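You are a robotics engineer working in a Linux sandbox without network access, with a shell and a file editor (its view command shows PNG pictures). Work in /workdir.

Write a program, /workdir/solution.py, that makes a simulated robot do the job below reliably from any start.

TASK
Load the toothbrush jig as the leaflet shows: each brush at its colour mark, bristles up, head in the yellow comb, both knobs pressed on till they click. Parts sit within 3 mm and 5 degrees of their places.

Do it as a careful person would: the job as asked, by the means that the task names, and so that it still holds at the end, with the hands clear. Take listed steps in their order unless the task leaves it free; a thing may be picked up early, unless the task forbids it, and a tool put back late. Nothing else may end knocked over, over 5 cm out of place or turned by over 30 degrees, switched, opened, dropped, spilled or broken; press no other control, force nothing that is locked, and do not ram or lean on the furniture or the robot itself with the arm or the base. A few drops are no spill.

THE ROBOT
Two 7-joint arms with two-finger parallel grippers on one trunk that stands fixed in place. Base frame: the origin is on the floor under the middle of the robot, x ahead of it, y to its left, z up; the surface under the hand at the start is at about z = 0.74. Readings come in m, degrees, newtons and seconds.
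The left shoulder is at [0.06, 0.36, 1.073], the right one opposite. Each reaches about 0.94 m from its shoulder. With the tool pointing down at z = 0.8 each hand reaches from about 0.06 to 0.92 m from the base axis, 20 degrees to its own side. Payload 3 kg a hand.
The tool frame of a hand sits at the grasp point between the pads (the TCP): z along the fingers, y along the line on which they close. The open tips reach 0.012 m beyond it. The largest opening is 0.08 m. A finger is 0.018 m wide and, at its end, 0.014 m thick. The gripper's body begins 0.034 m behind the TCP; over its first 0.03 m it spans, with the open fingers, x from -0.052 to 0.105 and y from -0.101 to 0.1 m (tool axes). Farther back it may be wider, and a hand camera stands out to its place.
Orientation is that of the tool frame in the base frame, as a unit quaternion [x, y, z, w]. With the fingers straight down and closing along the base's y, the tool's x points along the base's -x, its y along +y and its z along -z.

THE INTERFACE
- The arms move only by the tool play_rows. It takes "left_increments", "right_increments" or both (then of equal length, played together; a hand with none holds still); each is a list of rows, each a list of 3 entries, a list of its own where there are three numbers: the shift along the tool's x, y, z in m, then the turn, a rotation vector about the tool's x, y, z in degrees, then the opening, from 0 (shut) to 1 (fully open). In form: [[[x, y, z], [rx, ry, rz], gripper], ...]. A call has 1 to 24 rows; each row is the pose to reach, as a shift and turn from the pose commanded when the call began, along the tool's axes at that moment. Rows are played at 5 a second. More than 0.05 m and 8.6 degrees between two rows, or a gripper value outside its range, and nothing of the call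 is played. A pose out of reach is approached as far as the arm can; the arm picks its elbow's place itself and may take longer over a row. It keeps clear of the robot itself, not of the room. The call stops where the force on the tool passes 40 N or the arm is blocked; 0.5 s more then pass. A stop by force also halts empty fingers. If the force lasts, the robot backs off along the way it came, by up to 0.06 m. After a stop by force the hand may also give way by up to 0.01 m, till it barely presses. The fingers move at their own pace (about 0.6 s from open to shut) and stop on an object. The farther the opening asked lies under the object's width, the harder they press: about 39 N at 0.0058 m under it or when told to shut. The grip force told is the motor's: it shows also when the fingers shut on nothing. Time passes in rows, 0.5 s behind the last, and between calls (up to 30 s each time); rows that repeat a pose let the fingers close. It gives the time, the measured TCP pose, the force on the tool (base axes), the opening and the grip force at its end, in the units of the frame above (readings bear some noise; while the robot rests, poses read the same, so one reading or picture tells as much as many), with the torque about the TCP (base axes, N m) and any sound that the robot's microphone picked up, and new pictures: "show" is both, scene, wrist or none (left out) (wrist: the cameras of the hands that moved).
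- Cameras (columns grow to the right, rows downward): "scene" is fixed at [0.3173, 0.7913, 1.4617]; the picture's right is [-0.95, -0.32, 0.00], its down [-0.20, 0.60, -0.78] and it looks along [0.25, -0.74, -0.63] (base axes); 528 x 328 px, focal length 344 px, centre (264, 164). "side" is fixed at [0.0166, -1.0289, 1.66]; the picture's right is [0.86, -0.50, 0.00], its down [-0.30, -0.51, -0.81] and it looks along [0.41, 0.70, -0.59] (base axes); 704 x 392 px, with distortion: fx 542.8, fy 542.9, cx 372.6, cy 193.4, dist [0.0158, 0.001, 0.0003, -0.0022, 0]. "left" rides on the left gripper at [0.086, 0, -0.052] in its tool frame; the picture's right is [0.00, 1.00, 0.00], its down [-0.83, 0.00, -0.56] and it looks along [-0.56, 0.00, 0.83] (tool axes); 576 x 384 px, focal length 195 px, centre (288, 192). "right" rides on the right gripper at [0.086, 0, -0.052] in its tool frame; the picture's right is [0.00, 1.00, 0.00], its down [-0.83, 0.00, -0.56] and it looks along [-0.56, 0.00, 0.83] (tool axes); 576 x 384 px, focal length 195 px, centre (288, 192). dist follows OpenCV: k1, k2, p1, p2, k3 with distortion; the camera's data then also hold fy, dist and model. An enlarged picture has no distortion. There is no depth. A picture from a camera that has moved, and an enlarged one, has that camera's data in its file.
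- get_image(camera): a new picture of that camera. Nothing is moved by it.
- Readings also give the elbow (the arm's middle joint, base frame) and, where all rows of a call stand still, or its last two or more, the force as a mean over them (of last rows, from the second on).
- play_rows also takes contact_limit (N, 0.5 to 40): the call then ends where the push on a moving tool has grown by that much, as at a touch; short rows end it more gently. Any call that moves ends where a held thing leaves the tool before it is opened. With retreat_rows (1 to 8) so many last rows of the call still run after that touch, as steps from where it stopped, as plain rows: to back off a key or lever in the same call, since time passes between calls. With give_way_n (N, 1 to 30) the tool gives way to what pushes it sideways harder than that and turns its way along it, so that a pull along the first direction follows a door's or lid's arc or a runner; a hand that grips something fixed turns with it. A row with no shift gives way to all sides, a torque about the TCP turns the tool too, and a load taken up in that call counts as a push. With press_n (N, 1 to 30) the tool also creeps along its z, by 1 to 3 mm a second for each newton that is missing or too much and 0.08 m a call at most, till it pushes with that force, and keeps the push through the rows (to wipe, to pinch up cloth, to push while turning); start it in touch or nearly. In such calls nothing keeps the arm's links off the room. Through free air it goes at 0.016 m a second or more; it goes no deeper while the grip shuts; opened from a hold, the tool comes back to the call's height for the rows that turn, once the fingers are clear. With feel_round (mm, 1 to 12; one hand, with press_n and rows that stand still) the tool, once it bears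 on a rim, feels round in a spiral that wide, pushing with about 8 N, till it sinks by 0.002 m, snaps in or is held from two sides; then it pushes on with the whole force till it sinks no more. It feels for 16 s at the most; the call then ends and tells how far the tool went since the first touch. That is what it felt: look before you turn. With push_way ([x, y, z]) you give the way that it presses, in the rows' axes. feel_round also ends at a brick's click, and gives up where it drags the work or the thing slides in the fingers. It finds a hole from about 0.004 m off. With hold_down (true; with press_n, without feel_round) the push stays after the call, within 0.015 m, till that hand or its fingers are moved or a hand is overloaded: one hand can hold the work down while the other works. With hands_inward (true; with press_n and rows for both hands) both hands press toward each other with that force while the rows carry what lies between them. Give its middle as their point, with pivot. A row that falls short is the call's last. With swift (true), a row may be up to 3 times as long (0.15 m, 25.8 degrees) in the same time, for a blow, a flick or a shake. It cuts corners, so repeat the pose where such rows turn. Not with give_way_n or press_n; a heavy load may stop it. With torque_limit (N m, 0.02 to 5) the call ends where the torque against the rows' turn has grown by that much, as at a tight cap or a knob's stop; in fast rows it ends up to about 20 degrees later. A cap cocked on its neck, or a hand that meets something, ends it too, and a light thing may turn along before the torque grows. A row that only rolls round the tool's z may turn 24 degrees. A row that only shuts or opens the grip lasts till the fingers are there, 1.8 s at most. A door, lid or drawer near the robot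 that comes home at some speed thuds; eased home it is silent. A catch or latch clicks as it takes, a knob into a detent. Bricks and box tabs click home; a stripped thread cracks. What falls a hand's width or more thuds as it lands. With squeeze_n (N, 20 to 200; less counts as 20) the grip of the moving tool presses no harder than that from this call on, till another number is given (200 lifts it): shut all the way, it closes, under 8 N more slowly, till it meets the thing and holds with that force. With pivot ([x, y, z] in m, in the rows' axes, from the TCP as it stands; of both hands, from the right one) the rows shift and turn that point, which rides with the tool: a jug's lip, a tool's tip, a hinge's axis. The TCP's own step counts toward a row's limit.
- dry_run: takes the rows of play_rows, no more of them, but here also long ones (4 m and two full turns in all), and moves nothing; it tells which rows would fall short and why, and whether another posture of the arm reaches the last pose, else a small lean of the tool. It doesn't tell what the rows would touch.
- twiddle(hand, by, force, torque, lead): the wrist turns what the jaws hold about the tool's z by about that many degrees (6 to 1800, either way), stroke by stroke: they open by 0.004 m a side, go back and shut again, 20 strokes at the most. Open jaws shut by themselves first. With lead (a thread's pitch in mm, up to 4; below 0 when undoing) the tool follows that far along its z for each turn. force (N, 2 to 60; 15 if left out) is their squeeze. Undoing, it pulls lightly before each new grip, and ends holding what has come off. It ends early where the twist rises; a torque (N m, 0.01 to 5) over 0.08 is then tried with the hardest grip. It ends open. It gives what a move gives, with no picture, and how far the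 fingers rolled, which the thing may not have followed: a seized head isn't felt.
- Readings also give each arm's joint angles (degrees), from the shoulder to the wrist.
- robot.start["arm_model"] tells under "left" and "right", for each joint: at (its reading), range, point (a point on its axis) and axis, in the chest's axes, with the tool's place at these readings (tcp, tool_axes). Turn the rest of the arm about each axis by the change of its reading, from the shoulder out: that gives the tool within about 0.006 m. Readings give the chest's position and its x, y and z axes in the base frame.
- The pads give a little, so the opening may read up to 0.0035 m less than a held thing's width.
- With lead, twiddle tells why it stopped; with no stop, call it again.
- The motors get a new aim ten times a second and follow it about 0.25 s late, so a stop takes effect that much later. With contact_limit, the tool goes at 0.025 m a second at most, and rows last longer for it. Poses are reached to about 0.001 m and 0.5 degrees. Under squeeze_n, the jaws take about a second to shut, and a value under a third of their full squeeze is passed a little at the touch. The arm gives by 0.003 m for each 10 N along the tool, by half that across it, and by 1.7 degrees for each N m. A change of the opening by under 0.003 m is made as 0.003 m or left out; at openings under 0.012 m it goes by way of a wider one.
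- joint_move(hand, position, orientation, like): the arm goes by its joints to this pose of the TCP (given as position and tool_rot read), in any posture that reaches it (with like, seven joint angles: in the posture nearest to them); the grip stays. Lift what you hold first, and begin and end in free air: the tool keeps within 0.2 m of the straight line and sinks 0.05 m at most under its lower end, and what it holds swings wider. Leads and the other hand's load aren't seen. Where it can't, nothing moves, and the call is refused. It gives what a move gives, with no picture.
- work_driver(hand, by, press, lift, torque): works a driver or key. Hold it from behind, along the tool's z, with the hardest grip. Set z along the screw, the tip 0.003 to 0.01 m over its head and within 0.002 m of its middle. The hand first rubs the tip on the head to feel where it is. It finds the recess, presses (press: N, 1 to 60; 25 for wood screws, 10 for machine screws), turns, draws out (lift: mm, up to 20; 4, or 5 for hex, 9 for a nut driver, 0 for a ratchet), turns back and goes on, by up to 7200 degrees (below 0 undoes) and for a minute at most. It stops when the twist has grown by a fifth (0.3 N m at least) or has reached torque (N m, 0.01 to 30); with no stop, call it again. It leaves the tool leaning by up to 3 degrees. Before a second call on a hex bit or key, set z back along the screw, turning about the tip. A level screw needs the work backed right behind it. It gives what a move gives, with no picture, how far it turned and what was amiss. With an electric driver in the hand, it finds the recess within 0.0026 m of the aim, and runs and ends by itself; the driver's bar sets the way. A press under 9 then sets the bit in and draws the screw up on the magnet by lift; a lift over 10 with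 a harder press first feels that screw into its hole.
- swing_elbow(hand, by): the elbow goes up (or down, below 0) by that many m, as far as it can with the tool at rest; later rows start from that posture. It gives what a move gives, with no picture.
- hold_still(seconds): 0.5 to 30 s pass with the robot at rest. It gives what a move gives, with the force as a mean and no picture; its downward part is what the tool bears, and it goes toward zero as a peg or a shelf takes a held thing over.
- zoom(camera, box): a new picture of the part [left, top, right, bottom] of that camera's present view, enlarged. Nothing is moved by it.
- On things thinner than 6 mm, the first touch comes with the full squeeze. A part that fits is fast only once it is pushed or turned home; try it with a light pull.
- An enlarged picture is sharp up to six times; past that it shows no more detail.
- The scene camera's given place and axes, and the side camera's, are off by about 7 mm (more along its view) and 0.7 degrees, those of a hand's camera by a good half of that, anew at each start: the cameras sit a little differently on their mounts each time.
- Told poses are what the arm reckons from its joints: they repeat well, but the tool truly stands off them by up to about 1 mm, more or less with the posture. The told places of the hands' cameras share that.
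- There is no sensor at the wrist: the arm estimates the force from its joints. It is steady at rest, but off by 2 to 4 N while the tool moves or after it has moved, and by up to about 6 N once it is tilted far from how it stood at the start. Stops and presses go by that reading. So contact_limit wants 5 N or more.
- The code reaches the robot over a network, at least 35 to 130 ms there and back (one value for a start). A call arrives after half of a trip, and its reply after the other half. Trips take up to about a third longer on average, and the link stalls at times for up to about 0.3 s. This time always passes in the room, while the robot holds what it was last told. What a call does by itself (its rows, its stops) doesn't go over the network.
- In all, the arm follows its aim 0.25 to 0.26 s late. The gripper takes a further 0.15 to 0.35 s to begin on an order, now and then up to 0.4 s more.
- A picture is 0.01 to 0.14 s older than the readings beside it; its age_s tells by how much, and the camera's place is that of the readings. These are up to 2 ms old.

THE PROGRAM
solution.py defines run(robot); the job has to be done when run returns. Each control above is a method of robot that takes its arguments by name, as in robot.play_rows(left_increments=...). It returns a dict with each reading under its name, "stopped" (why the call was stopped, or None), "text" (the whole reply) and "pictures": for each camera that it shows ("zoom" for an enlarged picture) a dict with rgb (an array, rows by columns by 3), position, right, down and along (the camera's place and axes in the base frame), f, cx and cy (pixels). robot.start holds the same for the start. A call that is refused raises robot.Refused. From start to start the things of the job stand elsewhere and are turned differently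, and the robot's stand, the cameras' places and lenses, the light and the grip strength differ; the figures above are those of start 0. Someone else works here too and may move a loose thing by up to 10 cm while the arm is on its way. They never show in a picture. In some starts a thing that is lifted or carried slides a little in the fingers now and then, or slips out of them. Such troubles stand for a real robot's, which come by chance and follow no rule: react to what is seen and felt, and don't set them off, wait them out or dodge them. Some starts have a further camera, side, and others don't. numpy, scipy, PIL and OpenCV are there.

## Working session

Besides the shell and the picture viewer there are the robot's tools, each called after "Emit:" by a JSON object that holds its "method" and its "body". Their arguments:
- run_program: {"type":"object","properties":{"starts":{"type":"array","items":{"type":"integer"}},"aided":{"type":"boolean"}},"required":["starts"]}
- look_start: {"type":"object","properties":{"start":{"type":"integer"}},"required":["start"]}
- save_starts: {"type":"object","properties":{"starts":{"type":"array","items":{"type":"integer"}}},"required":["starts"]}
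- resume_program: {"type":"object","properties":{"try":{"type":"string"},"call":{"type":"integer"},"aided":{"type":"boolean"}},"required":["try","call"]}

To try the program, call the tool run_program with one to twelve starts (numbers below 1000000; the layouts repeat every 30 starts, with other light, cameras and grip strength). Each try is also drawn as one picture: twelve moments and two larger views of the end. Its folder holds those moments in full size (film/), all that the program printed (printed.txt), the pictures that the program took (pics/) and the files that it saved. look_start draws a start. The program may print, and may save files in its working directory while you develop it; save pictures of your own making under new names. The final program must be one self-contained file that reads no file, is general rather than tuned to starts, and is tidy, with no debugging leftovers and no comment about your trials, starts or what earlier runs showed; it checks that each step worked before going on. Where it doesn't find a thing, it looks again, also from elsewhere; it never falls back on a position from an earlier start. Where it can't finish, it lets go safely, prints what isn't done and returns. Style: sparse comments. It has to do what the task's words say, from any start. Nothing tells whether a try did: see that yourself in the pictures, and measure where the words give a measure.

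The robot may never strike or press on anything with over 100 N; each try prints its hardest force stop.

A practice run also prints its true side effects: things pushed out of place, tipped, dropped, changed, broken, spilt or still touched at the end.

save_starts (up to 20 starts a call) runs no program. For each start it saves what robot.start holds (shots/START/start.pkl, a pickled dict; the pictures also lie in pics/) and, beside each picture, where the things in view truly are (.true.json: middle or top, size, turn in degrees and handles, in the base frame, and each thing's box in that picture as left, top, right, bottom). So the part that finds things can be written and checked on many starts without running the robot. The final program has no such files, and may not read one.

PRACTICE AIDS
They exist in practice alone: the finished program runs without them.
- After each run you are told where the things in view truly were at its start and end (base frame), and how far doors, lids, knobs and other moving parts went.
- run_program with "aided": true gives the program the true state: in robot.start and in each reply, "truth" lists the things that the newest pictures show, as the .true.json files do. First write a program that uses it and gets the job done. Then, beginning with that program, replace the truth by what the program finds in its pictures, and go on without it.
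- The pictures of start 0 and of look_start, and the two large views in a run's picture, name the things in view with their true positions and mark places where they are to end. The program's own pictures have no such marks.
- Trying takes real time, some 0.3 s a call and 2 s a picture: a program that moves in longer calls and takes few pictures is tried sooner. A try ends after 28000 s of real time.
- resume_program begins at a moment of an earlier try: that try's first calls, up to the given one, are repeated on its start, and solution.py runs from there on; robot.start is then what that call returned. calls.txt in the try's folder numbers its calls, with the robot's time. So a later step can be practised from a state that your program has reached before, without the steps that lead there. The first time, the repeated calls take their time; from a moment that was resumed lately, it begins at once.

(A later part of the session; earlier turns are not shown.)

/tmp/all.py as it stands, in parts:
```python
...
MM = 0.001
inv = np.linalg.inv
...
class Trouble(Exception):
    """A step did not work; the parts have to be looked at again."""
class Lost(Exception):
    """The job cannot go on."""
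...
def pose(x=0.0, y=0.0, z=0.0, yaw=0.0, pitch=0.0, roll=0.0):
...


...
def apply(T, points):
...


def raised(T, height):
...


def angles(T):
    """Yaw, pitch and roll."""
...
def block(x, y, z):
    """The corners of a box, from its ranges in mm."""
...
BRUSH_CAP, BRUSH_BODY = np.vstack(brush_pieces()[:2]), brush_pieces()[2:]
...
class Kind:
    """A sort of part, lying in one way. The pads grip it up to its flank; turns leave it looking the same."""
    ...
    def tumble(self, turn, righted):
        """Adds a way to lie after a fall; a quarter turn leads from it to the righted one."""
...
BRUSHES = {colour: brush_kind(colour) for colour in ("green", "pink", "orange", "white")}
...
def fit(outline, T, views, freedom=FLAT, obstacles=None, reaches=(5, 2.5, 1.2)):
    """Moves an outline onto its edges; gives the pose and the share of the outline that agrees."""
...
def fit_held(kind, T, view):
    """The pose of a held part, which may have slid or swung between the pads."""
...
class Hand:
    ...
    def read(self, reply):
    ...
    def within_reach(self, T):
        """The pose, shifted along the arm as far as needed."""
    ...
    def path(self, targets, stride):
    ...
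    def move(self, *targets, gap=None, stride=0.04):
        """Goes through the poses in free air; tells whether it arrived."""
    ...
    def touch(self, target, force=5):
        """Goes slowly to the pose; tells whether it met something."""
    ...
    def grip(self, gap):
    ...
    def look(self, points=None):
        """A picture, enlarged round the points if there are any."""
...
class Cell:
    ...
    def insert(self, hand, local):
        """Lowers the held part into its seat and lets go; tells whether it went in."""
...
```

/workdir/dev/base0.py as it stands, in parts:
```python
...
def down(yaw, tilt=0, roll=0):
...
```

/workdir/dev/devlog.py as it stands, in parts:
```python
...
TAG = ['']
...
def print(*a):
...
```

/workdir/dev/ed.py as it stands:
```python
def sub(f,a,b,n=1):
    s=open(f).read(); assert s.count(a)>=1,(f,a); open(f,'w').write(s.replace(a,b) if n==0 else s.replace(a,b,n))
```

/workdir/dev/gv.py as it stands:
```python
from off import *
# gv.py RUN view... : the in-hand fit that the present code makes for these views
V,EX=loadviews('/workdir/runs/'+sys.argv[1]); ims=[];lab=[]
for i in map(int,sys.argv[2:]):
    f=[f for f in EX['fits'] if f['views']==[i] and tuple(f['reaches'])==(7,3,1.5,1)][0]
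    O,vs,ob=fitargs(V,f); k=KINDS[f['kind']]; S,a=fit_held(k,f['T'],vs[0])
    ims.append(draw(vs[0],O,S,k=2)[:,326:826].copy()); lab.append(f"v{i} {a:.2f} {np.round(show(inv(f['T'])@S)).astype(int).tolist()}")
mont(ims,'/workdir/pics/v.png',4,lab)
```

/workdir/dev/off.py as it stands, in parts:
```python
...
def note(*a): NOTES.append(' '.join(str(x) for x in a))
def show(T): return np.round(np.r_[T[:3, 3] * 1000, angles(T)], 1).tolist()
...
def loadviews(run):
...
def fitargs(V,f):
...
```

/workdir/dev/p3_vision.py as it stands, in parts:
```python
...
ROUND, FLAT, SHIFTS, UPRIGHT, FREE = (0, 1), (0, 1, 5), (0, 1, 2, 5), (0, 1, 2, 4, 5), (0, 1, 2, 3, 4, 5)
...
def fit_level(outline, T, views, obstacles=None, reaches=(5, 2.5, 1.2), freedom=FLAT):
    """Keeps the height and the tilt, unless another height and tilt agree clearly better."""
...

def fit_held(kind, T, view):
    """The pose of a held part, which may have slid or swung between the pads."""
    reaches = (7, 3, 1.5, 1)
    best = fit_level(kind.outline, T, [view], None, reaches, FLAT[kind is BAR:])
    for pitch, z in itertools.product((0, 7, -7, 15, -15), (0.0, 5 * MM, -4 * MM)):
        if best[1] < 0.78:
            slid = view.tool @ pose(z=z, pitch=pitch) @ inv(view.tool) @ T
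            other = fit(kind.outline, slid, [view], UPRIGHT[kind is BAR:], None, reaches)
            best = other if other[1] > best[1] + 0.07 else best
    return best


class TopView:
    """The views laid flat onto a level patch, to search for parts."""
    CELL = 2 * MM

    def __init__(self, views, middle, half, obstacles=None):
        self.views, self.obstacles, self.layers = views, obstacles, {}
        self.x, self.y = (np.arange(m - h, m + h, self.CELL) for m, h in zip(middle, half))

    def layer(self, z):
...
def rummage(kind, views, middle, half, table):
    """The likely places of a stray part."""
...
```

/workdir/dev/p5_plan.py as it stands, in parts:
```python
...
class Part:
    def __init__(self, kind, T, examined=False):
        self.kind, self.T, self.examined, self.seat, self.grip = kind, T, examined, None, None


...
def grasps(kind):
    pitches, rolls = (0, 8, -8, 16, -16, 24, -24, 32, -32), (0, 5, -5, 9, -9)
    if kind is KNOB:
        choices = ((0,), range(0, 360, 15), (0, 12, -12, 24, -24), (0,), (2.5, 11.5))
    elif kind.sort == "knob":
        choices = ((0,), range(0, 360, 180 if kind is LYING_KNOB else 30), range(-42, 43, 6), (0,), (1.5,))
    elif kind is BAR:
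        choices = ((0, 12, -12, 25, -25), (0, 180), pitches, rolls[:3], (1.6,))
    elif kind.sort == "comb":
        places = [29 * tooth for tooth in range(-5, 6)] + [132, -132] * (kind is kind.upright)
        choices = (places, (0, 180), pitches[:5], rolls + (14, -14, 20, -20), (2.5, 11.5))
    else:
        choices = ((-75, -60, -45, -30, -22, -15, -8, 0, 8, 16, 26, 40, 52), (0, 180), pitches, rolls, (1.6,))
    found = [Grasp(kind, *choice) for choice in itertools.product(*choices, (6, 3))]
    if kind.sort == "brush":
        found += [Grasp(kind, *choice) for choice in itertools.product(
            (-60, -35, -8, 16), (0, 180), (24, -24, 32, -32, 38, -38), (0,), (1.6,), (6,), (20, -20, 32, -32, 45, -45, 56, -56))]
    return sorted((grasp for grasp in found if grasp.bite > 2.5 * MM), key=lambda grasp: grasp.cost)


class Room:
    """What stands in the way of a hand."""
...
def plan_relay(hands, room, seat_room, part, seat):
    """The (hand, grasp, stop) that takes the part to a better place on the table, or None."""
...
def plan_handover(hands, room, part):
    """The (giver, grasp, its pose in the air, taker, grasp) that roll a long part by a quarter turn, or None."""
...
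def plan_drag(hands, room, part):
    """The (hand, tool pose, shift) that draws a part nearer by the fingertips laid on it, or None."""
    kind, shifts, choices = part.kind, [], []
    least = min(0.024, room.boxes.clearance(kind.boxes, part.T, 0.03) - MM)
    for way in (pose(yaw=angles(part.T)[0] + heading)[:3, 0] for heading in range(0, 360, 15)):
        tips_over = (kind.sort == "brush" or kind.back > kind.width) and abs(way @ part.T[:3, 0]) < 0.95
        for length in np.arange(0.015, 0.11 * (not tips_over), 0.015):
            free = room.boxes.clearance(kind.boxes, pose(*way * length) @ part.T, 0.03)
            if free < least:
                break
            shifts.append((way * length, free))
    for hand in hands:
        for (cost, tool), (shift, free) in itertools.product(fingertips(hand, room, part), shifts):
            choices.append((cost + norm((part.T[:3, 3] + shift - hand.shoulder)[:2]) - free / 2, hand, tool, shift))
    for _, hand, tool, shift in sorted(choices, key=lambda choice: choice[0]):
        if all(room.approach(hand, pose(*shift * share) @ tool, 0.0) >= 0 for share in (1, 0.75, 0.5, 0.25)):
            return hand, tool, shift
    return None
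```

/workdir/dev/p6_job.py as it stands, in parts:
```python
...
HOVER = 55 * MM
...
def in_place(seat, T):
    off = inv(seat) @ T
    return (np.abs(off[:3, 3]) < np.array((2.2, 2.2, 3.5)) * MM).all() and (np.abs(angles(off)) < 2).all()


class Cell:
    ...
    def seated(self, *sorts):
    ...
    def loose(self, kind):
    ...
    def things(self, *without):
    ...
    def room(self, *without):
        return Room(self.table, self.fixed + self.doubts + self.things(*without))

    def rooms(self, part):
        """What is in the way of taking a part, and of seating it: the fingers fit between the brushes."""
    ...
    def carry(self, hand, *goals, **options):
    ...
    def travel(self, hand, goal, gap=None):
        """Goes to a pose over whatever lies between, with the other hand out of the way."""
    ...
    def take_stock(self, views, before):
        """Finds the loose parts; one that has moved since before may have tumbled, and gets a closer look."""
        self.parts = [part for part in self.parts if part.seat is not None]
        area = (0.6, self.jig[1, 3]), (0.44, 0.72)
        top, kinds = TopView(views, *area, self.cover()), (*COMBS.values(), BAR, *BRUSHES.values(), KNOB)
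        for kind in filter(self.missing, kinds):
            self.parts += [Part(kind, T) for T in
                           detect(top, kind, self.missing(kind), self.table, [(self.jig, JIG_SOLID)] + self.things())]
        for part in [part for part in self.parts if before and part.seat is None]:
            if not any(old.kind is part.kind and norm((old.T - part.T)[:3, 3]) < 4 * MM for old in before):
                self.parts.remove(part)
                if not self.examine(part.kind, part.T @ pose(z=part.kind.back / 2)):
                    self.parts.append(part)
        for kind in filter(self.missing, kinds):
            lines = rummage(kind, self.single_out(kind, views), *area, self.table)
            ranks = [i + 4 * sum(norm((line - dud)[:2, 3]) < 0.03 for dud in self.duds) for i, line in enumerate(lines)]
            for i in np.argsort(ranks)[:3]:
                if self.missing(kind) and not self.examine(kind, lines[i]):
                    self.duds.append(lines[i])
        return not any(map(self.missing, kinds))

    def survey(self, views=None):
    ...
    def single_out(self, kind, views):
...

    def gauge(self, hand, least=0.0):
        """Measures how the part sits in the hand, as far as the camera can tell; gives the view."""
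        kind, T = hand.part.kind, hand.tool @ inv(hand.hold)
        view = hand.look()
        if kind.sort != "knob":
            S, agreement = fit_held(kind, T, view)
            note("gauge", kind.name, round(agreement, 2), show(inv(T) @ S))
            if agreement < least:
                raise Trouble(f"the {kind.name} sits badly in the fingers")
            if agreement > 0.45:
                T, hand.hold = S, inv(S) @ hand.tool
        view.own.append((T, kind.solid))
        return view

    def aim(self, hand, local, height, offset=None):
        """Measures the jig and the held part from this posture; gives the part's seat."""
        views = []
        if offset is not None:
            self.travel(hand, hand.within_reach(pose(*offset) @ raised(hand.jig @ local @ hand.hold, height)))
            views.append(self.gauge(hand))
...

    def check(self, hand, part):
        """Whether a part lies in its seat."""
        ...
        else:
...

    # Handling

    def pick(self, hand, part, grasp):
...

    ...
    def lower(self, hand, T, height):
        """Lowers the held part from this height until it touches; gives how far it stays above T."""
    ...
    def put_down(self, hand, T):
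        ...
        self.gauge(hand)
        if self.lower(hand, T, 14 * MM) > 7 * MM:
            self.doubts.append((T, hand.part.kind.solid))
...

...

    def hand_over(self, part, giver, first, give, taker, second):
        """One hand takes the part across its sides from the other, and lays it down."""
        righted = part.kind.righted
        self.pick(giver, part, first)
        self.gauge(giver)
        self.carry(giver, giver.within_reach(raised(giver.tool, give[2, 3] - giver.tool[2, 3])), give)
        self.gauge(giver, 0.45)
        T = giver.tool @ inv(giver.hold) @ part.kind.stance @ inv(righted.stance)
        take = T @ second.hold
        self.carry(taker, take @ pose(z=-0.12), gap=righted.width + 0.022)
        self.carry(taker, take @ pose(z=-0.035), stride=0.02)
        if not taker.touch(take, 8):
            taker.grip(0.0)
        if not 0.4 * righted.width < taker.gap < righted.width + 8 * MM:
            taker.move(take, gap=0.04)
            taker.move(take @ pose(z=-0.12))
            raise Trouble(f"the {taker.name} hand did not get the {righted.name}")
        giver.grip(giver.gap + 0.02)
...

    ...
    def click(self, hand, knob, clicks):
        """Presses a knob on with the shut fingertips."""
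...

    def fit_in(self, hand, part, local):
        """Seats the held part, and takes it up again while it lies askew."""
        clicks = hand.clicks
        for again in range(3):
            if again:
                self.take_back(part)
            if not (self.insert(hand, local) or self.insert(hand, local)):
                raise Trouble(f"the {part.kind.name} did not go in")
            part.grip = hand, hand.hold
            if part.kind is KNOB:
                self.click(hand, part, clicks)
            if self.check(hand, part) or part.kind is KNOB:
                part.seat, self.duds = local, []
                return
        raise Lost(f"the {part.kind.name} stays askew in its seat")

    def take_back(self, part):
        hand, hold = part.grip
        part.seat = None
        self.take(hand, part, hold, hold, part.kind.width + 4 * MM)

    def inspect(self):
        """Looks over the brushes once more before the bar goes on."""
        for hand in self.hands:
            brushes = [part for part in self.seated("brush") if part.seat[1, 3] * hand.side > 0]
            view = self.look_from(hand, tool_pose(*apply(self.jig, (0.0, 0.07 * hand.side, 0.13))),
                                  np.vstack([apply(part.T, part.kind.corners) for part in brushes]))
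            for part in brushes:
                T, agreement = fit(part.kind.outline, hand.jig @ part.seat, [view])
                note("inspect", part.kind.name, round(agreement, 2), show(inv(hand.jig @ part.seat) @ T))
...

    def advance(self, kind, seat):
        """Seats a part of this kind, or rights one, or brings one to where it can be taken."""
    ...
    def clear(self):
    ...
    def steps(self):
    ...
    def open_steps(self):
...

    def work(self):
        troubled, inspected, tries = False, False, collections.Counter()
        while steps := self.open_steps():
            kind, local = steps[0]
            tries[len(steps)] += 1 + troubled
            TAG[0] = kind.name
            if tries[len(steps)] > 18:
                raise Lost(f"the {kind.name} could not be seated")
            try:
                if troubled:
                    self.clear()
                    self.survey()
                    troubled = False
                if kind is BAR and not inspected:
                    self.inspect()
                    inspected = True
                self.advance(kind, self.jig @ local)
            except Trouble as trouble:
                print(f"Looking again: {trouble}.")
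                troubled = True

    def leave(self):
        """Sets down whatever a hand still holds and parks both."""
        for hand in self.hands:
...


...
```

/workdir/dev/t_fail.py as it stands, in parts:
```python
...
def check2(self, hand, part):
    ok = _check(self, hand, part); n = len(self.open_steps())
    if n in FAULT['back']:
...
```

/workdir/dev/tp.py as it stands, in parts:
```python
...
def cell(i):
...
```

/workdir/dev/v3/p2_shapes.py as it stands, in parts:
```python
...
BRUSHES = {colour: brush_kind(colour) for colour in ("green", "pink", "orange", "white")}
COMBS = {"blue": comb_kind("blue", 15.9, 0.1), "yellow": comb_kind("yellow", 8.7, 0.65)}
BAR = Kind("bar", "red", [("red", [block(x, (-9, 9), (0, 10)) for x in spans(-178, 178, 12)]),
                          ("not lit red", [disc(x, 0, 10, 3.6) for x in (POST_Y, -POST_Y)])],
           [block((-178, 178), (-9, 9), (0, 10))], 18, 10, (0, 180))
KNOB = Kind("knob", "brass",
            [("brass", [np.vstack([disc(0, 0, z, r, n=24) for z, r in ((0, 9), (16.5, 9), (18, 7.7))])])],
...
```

View /workdir/pics/v.png

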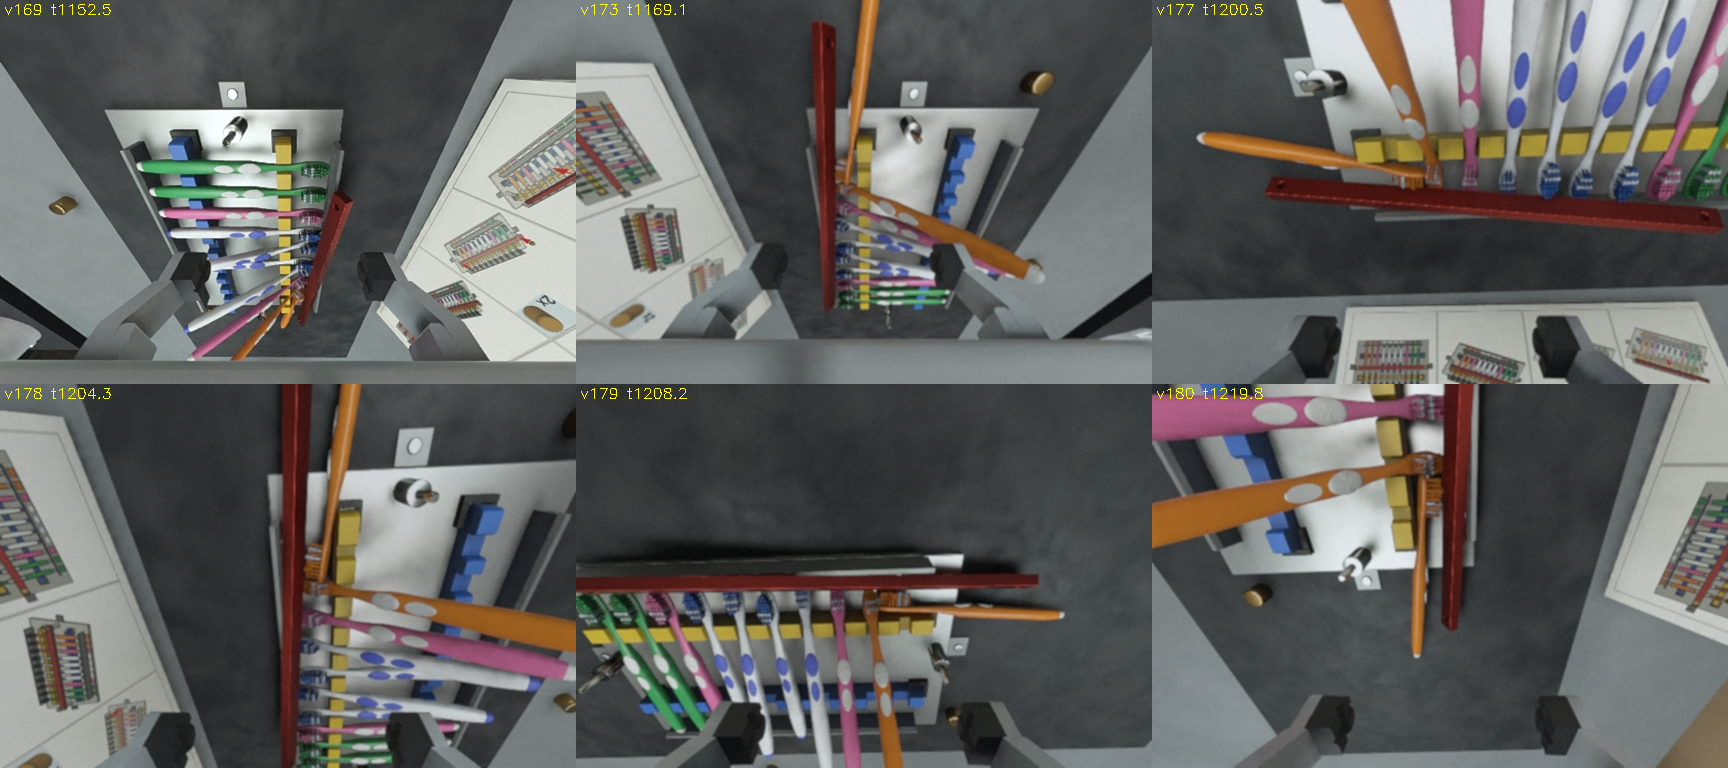

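```bash
cd /workdir/dev; cat ../runs/03[2-6]*/trace.txt | grep -E '^#  (check|inspect)' | awk '{k=$2" "$3" "$4; n[k]++; s[k]+=$5; if($5<0.78)l[k]=l[k]" "$5} END{for(k in n)print k,n[k],s[k]/n[k],l[k]}' | sort | cut -c1-200
cat > /tmp/h.py <<'E'
import sys; sys.path.insert(0,'/workdir/dev')
from off import *
from multiprocessing import Pool
W=BRUSHES['white']
def variant(n):
    k=Kind("brush","white",[("light",BRUSH_BODY[:n]),W.outline[1]],W.solid,13,8,(0,))
    sides=[k.tumble(pose(roll=r),k) for r in (90,-90)]; k.tumble(pose(pitch=-2.5,roll=180),sides[0]); return k
VAR=[variant(n) for n in (10,14)]
def job(run):
    V,EX=loadviews(run); out=[]; seen=set()
    for i,f in enumerate(EX['fits']):
        key=(f['kind'],tuple(f['views']),tuple(f['reaches']))
        if f['kind'].startswith('white') and key not in seen and tuple(f['reaches']) in((10,5,2.5,1.2),(7,3,1.5,1)):
            seen.add(key); n=int(f['kind'][11:] or 0)
            if n==0 and i%4: continue
            O,vs,ob=fitargs(V,f); r=[]
            for k in VAR:
                k=k.stances[n]
                S,a=fit_held(k,f['T'],vs[0]) if f['reaches'][0]==7 else fit(k.outline,f['T'],vs,f['freedom'],ob,f['reaches'])
                r+=[a,angles(inv(f['T'])@S)[1]]
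            out.append((f['reaches'][0],min(n,1)+(n==3),*r))
    return out
with Pool(2) as p: R=np.array(sum(p.map(job,['/workdir/runs/036_start%d'%i for i in (62,64,67,71)]+['/workdir/runs/035_start63']),[]))
for k in (10,7):
  for n in (0,1,2):
    Q=R[(R[:,0]==k)&(R[:,1]==n)][:,2:]
    if len(Q): print(k,n,len(Q),Q[:,::2].mean(0),Q[:,::2].min(0),np.round(Q[np.abs(Q[:,1::2]).max(1)>2.5]*[100,1,100,1]).astype(int).tolist())
E
OMP_NUM_THREADS=1 timeout 570 python3 /tmp/h.py
```

```text
check blue comb 43 0.905814 
check brass knob 63 0.83619  0.77 0.76 0.77 0.74 0.75 0.67 0.7
check green brush 73 0.897671 
check orange brush 72 0.887778 
check pink brush 73 0.901507 
check red bar 44 0.953864 
check white brush 147 0.89449  0.75 0.76 0.76
check yellow comb 43 0.911628 
inspect green brush 68 0.923235 
inspect orange brush 68 0.878824  0.73
inspect pink brush 68 0.925 
inspect white brush 136 0.847353  0.75 0.76 0.76 0.77 0.77 0.75 0.75 0.75 0.73 0.77 0.71 0.76 0.77
10 0 5 [0.927 0.934] [0.882 0.909] []
10 1 17 [0.782 0.801] [0.739 0.758] []
10 2 5 [0.788 0.828] [0.678 0.749] []
7 0 7 [0.841 0.818] [0.739 0.723] []
7 1 56 [0.733 0.753] [0.603 0.633] [[79, 18, 81, 9], [74, -2, 75, -17], [81, 8, 71, -7], [82, 9, 80, 0], [79, -3, 82, -4], [67, 15, 74, 1], [74, 3, 74, -7], [78, 11, 74, 0], [68, 0, 72, 7], [71, 0, 77, -10], [73, 3, 73, 0], [76, 7, 77, 6], [83, -3, 83, -3], [73, 16, 73, 0], [80, 10, 71, 0], [74, -10, 83, -10], [75, 15, 76, 0], [63, 0, 67, -6], [71, 0, 78, -16], [77, 16, 79, 3], [69, 0, 73, -16], [73, 15, 68, 0], [67, 0, 75, -12], [76, 0, 78, -6], [71, 10, 75, 4], [73, 10, 72, 0], [72, 7, 72, 0], [78, 9, 75, 0], [70, 9, 67, 0], [76, 7, 82, -8], [66, -16, 66, -16], [80, 9, 80, 9], [72, 17, 76, 4], [74, 0, 78, -6], [70, 6, 72, 0]]
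7 2 10 [0.719 0.787] [0.455 0.664] [[67, -7, 67, -7], [81, 6, 81, 6]]
```

```bash
cd /workdir/dev; cat > /tmp/e.py <<'E'
import sys; sys.path.insert(0,'/workdir/dev')
from ed import sub
def swap(f,a,b,new):
    s=open(f).read(); i=s.index(a); j=s.index(b,i); open(f,'w').write(s[:i]+new+s[j:])
swap('p3_vision.py','def fit_held','class TopView','''def fit_held(kind, T, views):
    """The pose of a held part, which may have slid or swung between the pads of the first view's hand."""
    reaches, tool = (7, 3, 1.5, 1), views[0].tool
    best = fit_level(kind.outline, T, views, None, reaches, FLAT[kind is BAR:])
    for pitch, z in itertools.product((0, 7, -7, 15, -15), (0.0, 5 * MM, -4 * MM)):
        if best[1] < 0.78 and (kind is kind.upright or len(views) > 1):
            slid = tool @ pose(z=z, pitch=pitch) @ inv(tool) @ T
            other = fit(kind.outline, slid, views, UPRIGHT[kind is BAR:], None, reaches)
            best = other if other[1] > best[1] + 0.07 else best
    return best


''')
sub('p2_shapes.py','''KNOB = Kind(''','''BAR.tumble(pose(roll=90), BAR)
KNOB = Kind(''')
sub('p2_shapes.py','''COMBS = {''','''SEATED_BRUSH = [block((-94, 62), (-3.4, 3.4), (0, 11)), block((62, 94), (-6.5, 6.5), (0, 14))]  # it yields a little
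COMBS = {''')
sub('p5_plan.py','''        self.kind, self.T, self.examined, self.seat, self.grip = kind, T, examined, None, None
''','''        self.kind, self.T, self.examined = kind, T, examined
        self.seat, self.placer, self.hold, self.agreement = None, None, None, 0.0
''')
sub('p5_plan.py','''    else:
        choices = ((-75,''','''    elif kind.sort == "bar":
        choices = ((0, 25, -25, 50, -50, 75, -75), (0, 180), pitches, rolls, (1.6, 6))
    else:
        choices = ((-75,''')
sub('p5_plan.py','(0, 180), pitches, rolls[:3], (1.6,))','(0, 180), pitches, rolls[:3], (1.6, 5))')
f='p6_job.py'
sub(f,'(2.2, 2.2, 3.5)','(2.1, 2.1, 3.5)')
sub(f,'''        return Room(self.table, self.fixed + self.doubts + self.things(*without))
''','''        brushes = [part for part in self.seated("brush") if part not in without]
        return Room(self.table, self.fixed + self.doubts + self.things(*without, *brushes)
                    + [(part.T, SEATED_BRUSH) for part in brushes])
''')
sub(f,'''            lines = rummage(kind, self.single_out(kind, views), *area, self.table)
''','''            lines = [old.T @ pose(z=old.kind.back / 2) for old in before if old.kind.upright is kind and old.seat is None
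                     and self.fallen(old) and old.T[2, 3] < self.table + 42 * MM]
            lines += rummage(kind, self.single_out(kind, views), *area, self.table)
''')
swap(f,'    def gauge(','    def aim(','''    def gauge(self, hand, least=0.0, helper=None):
        """Measures how the part sits in the hand, as far as the cameras can tell; gives the hand's view."""
        kind, T = hand.part.kind, hand.tool @ inv(hand.hold)
        views = [hand.look()]
        if helper:
            views.append(helper.look())
            views[1].own += views[0].own
        if kind.sort != "knob":
            S, agreement = fit_held(kind, T, views)
            note("gauge", kind.name, round(agreement, 2), show(inv(T) @ S))
            if agreement < least:
                raise Trouble(f"the {kind.name} sits badly in the fingers")
            if agreement > 0.4:
                T, hand.hold = S, inv(S) @ hand.tool
        views[0].own.append((T, kind.solid))
        return views[0]

''')
swap(f,'    def check(','    # Handling','''    def check(self, part, least):
        """Whether a part lies in its seat, as the hand that put it there sees it."""
        view = part.placer.look(apply(part.T, part.kind.corners))
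        T, part.agreement = fit_level(part.kind.outline, part.T, [view], freedom=FLAT[part.kind is BAR:])
        note("check", part.kind.name, round(part.agreement, 2), show(inv(part.T) @ T))
        if part.agreement > least and in_place(part.T, T):
            return True
        part.seat = None
        if part.agreement <= least:
            raise Trouble(f"the {part.kind.name} does not lie as it was put")
        part.T = T
        return False

''')
sub(f,'''        if self.lower(hand, T, 14 * MM) > 7 * MM:''','''        if self.lower(hand, T, 14 * MM) > (7 + 4 * len(self.doubts)) * MM:''')
swap(f,'    def hand_over(','        self.carry(taker, take @ pose(z=-0.035)','''    def hand_over(self, part, giver, first, give, taker, second):
        """One hand takes the part across its sides from the other, and lays it down."""
        righted = part.kind.righted
        across = part.kind.stance @ inv(righted.stance) @ second.hold
        self.pick(giver, part, first)
        self.carry(giver, giver.within_reach(raised(giver.tool, give[2, 3] - giver.tool[2, 3])), give)
        self.carry(taker, give @ inv(giver.hold) @ across @ pose(z=-0.1), gap=0.06)
        self.gauge(giver, 0.4, taker)
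        take = giver.tool @ inv(giver.hold) @ across
        self.carry(taker, take @ pose(z=-0.08), gap=righted.width + 0.022)
''')
sub(f,'''        self.carry(taker, take @ pose(z=-0.035), stride=0.02)
        if not taker.touch(take, 8):
            taker.grip(0.0)
        if not 0.4 * righted.width < taker.gap < righted.width + 8 * MM:
            taker.move(take, gap=0.04)
            taker.move(take @ pose(z=-0.12))
''','''        self.carry(taker, take @ pose(z=-0.035), stride=0.02)
        if not taker.touch(take, 8):
            taker.grip(0.0)
        if not 0.4 * righted.width < taker.gap < righted.width + 8 * MM:
            taker.move(take, gap=0.04)
            taker.move(take @ pose(z=-0.12))
''')
swap(f,'    def fit_in(','    def advance(','''    def fit_in(self, hand, part, local):
        """Seats the held part, and takes it up again while it lies askew."""
        clicks = hand.clicks
        for again in range(3):
            if again:
                self.take_back(part)
            if not (self.insert(hand, local) or self.insert(hand, local)):
                raise Trouble(f"the {part.kind.name} did not go in")
            part.placer, part.hold = hand, hand.hold
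            if part.kind is KNOB:
                self.click(hand, part, clicks)
            if part.kind is KNOB or self.check(part, 0.55):
                part.seat, self.duds = local, []
                return
        raise Trouble(f"the {part.kind.name} stays askew in its seat")

    def take_back(self, part):
        self.take(part.placer, part, part.hold, part.hold, part.kind.width + 4 * MM)

    def inspect(self):
        """Looks at each seated brush again, and seats those anew that have been knocked."""
        for part in sorted(self.seated("brush"), key=lambda part: part.placer.name):
            local = part.seat
            self.travel(part.placer, raised(part.T @ part.hold, HOVER), 0.045)
            if not self.check(part, max(0.55, part.agreement - 0.2)):
                self.take_back(part)
                self.fit_in(part.placer, part, local)

''')
swap(f,'    def work(','    def leave(','''    def work(self):
        troubles, surveyed, inspected, tries = 0, 0, None, collections.Counter()
        while steps := self.open_steps():
            tries[len(steps)] += 1 + (surveyed < troubles)
            TAG[0] = steps[0][0].name
            if tries[len(steps)] > 24:
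                raise Lost(f"the {steps[0][0].name} could not be seated")
            try:
                if surveyed < troubles:
                    self.clear()
                    self.survey()
                    surveyed = troubles
                fallen = [(kind, local) for kind, local in steps if any(map(self.fallen, self.loose(kind)))]
                kind, local = (fallen or steps)[0]
                if not fallen and kind is not KNOB and inspected != (troubles, kind is BAR):
                    self.inspect()
                    inspected = troubles, kind is BAR
                self.advance(kind, self.jig @ local)
            except Trouble as trouble:
                print(f"Looking again: {trouble}.")
                troubles += 1

''')
E
python3 /tmp/e.py
sed -i 's/^def check2.*/def check2(self, part, least):/; s/ok = _check(self, hand, part)/ok = _check(self, part, least)/; s/note(.BACK., part.kind.name); return False/note("BACK", part.kind.name); part.seat = None; return False/' t_fail.py
sed -i 's/fit_held(k,f\[.T.\],vs\[0\])/fit_held(k,f["T"],vs)/' gv.py
cat > /tmp/k2.py <<'E'
import sys; sys.path.insert(0,'/workdir/dev')
import os; os.chdir('/workdir/dev')
from tp import *
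c=cell(2); c.parts=[]
for k,l in list(c.steps())[:12]:
    p=Part(k,c.jig@l); p.seat=l; c.parts.append(p)
g=lambda x:(x.along,x.pitch,x.roll,x.gap)
for n in (2,6,11):
  for st in range(4):
    p=c.parts[n]; l=p.seat; k=p.kind; p.seat=None; p.kind=k.stances[st]
    pl=plan_relay(c.hands,*c.rooms(p),p,c.jig@l); print(n,st,pl and (pl[0].name,g(pl[1])),end=' | '); p.seat=l; p.kind=k
  print()
seat=c.jig@list(c.steps())[12][1]
for k,T in ((BAR.stances[1],pose(0.87,0.05,0.74,90)),(BAR.stances[1],pose(0.5,0.05,0.74,70)),(BAR.stances[1],pose(0.775,-0.06,0.765,86,-7)),(BAR,pose(0.775,-0.06,0.769,86,-7)),(BAR,pose(0.7,0.05,0.777,80))):
    p=Part(k,T); t=time.time()
    pl=k.righted and plan_handover(c.hands,c.room(p),p); print(pl and (g(pl[1]),g(pl[4])),end=' ')
    pl=plan_relay(c.hands,*c.rooms(p),p,seat); print(pl and (pl[0].name,g(pl[1]),show(pl[2])),round(time.time()-t))
E
python3 /tmp/k2.py
```

```text
2 0 ('left', (-15, 0, 0, 0.019)) | 2 1 ('left', (-15, 0, 0, np.float64(0.017))) | 2 2 ('left', (-15, 0, 0, np.float64(0.017))) | 2 3 ('left', (-15, 0, 0, np.float64(0.02))) | 
6 0 ('left', (-8, 0, 0, 0.019)) | 6 1 ('left', (-8, 0, 0, np.float64(0.017))) | 6 2 ('left', (-8, 0, 0, np.float64(0.017))) | 6 3 ('left', (-8, 0, 0, np.float64(0.02))) | 
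11 0 ('left', (-15, 0, 0, 0.019)) | 11 1 ('left', (-15, 0, 0, np.float64(0.017))) | 11 2 ('left', (-15, 0, 0, np.float64(0.017))) | 11 3 ('left', (-15, 0, 0, np.float64(0.02))) | 
None None 1
((-25, -16, 0, np.float64(0.022)), (25, 16, 0, 0.03)) ('right', (0, 0, 0, np.float64(0.022)), [500.0, 50.0, 740.0, 90.0, -0.0, 0.0]) 15
((-75, -8, 0, np.float64(0.022)), (25, 0, 0, 0.03)) ('right', (-50, 0, 0, np.float64(0.022)), [500.0, 10.0, 740.0, 90.0, -0.0, 0.0]) 10
None ('right', (25, -16, 0, 0.03), [500.0, 10.0, 740.0, 90.0, -0.0, 0.0]) 0
None ('right', (0, 0, 0, 0.03), [500.0, 50.0, 740.0, 90.0, -0.0, 0.0]) 0
```

```bash
cd /workdir/dev; python3 - <<'E'
from ed import sub
sub('p5_plan.py','(0, 180), pitches, rolls[:3], (1.6, 5))','(0, 180), pitches, rolls[:3], (1.6,))')
E
sed -i 's/for k,T in ((BAR.stances/for k,T in ((BAR,pose(0.87,0.05,0.74,90)),(BAR.stances[1],pose(0.855,0.05,0.74,90)),(BAR.stances/' /tmp/k2.py; python3 /tmp/k2.py | tail -7 | sed 's/np.float64//g'; grep -h leaflet ../runs/03[34]*/trace.txt | awk '{print $5}' | tr '\n' ' '; ./build.sh t_fail.py
```

```text
None None 0
None None 1
None None 0
((-25, -24, 0, (0.022)), (25, 16, 0, 0.03)) ('right', (0, 0, 0, (0.022)), [500.0, 50.0, 740.0, 90.0, -0.0, 0.0]) 9
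((-75, -8, 0, (0.022)), (25, 0, 0, 0.03)) ('right', (-50, 0, 0, (0.022)), [500.0, 10.0, 740.0, 90.0, -0.0, 0.0]) 6
None ('right', (25, -16, 5, 0.0312), [500.0, 10.0, 740.0, 90.0, -0.0, 0.0]) 0
None ('right', (0, 0, 0, 0.03), [500.0, 50.0, 740.0, 90.0, -0.0, 0.0]) 0
[922.26, [914.81, [927.75, [926.67, [921.4, [913.28, [916.88, [905.93, [931.59, [915.67, [928.68, [919.13, [927.32, [904.75, [923.3, [921.88, 
```

```bash
cd /workdir/dev; python3 - <<'E'
from ed import sub
sub('p5_plan.py','''        tips_over = (kind.sort == "brush" or kind.back > kind.width) and abs(way @ part.T[:3, 0]) < 0.95
''','''        tips_over = kind is kind.upright and kind.sort in ("brush", "comb") and abs(way @ part.T[:3, 0]) < 0.95
''')
E
./build.sh t_fail.py
```

```text
(no output)
```

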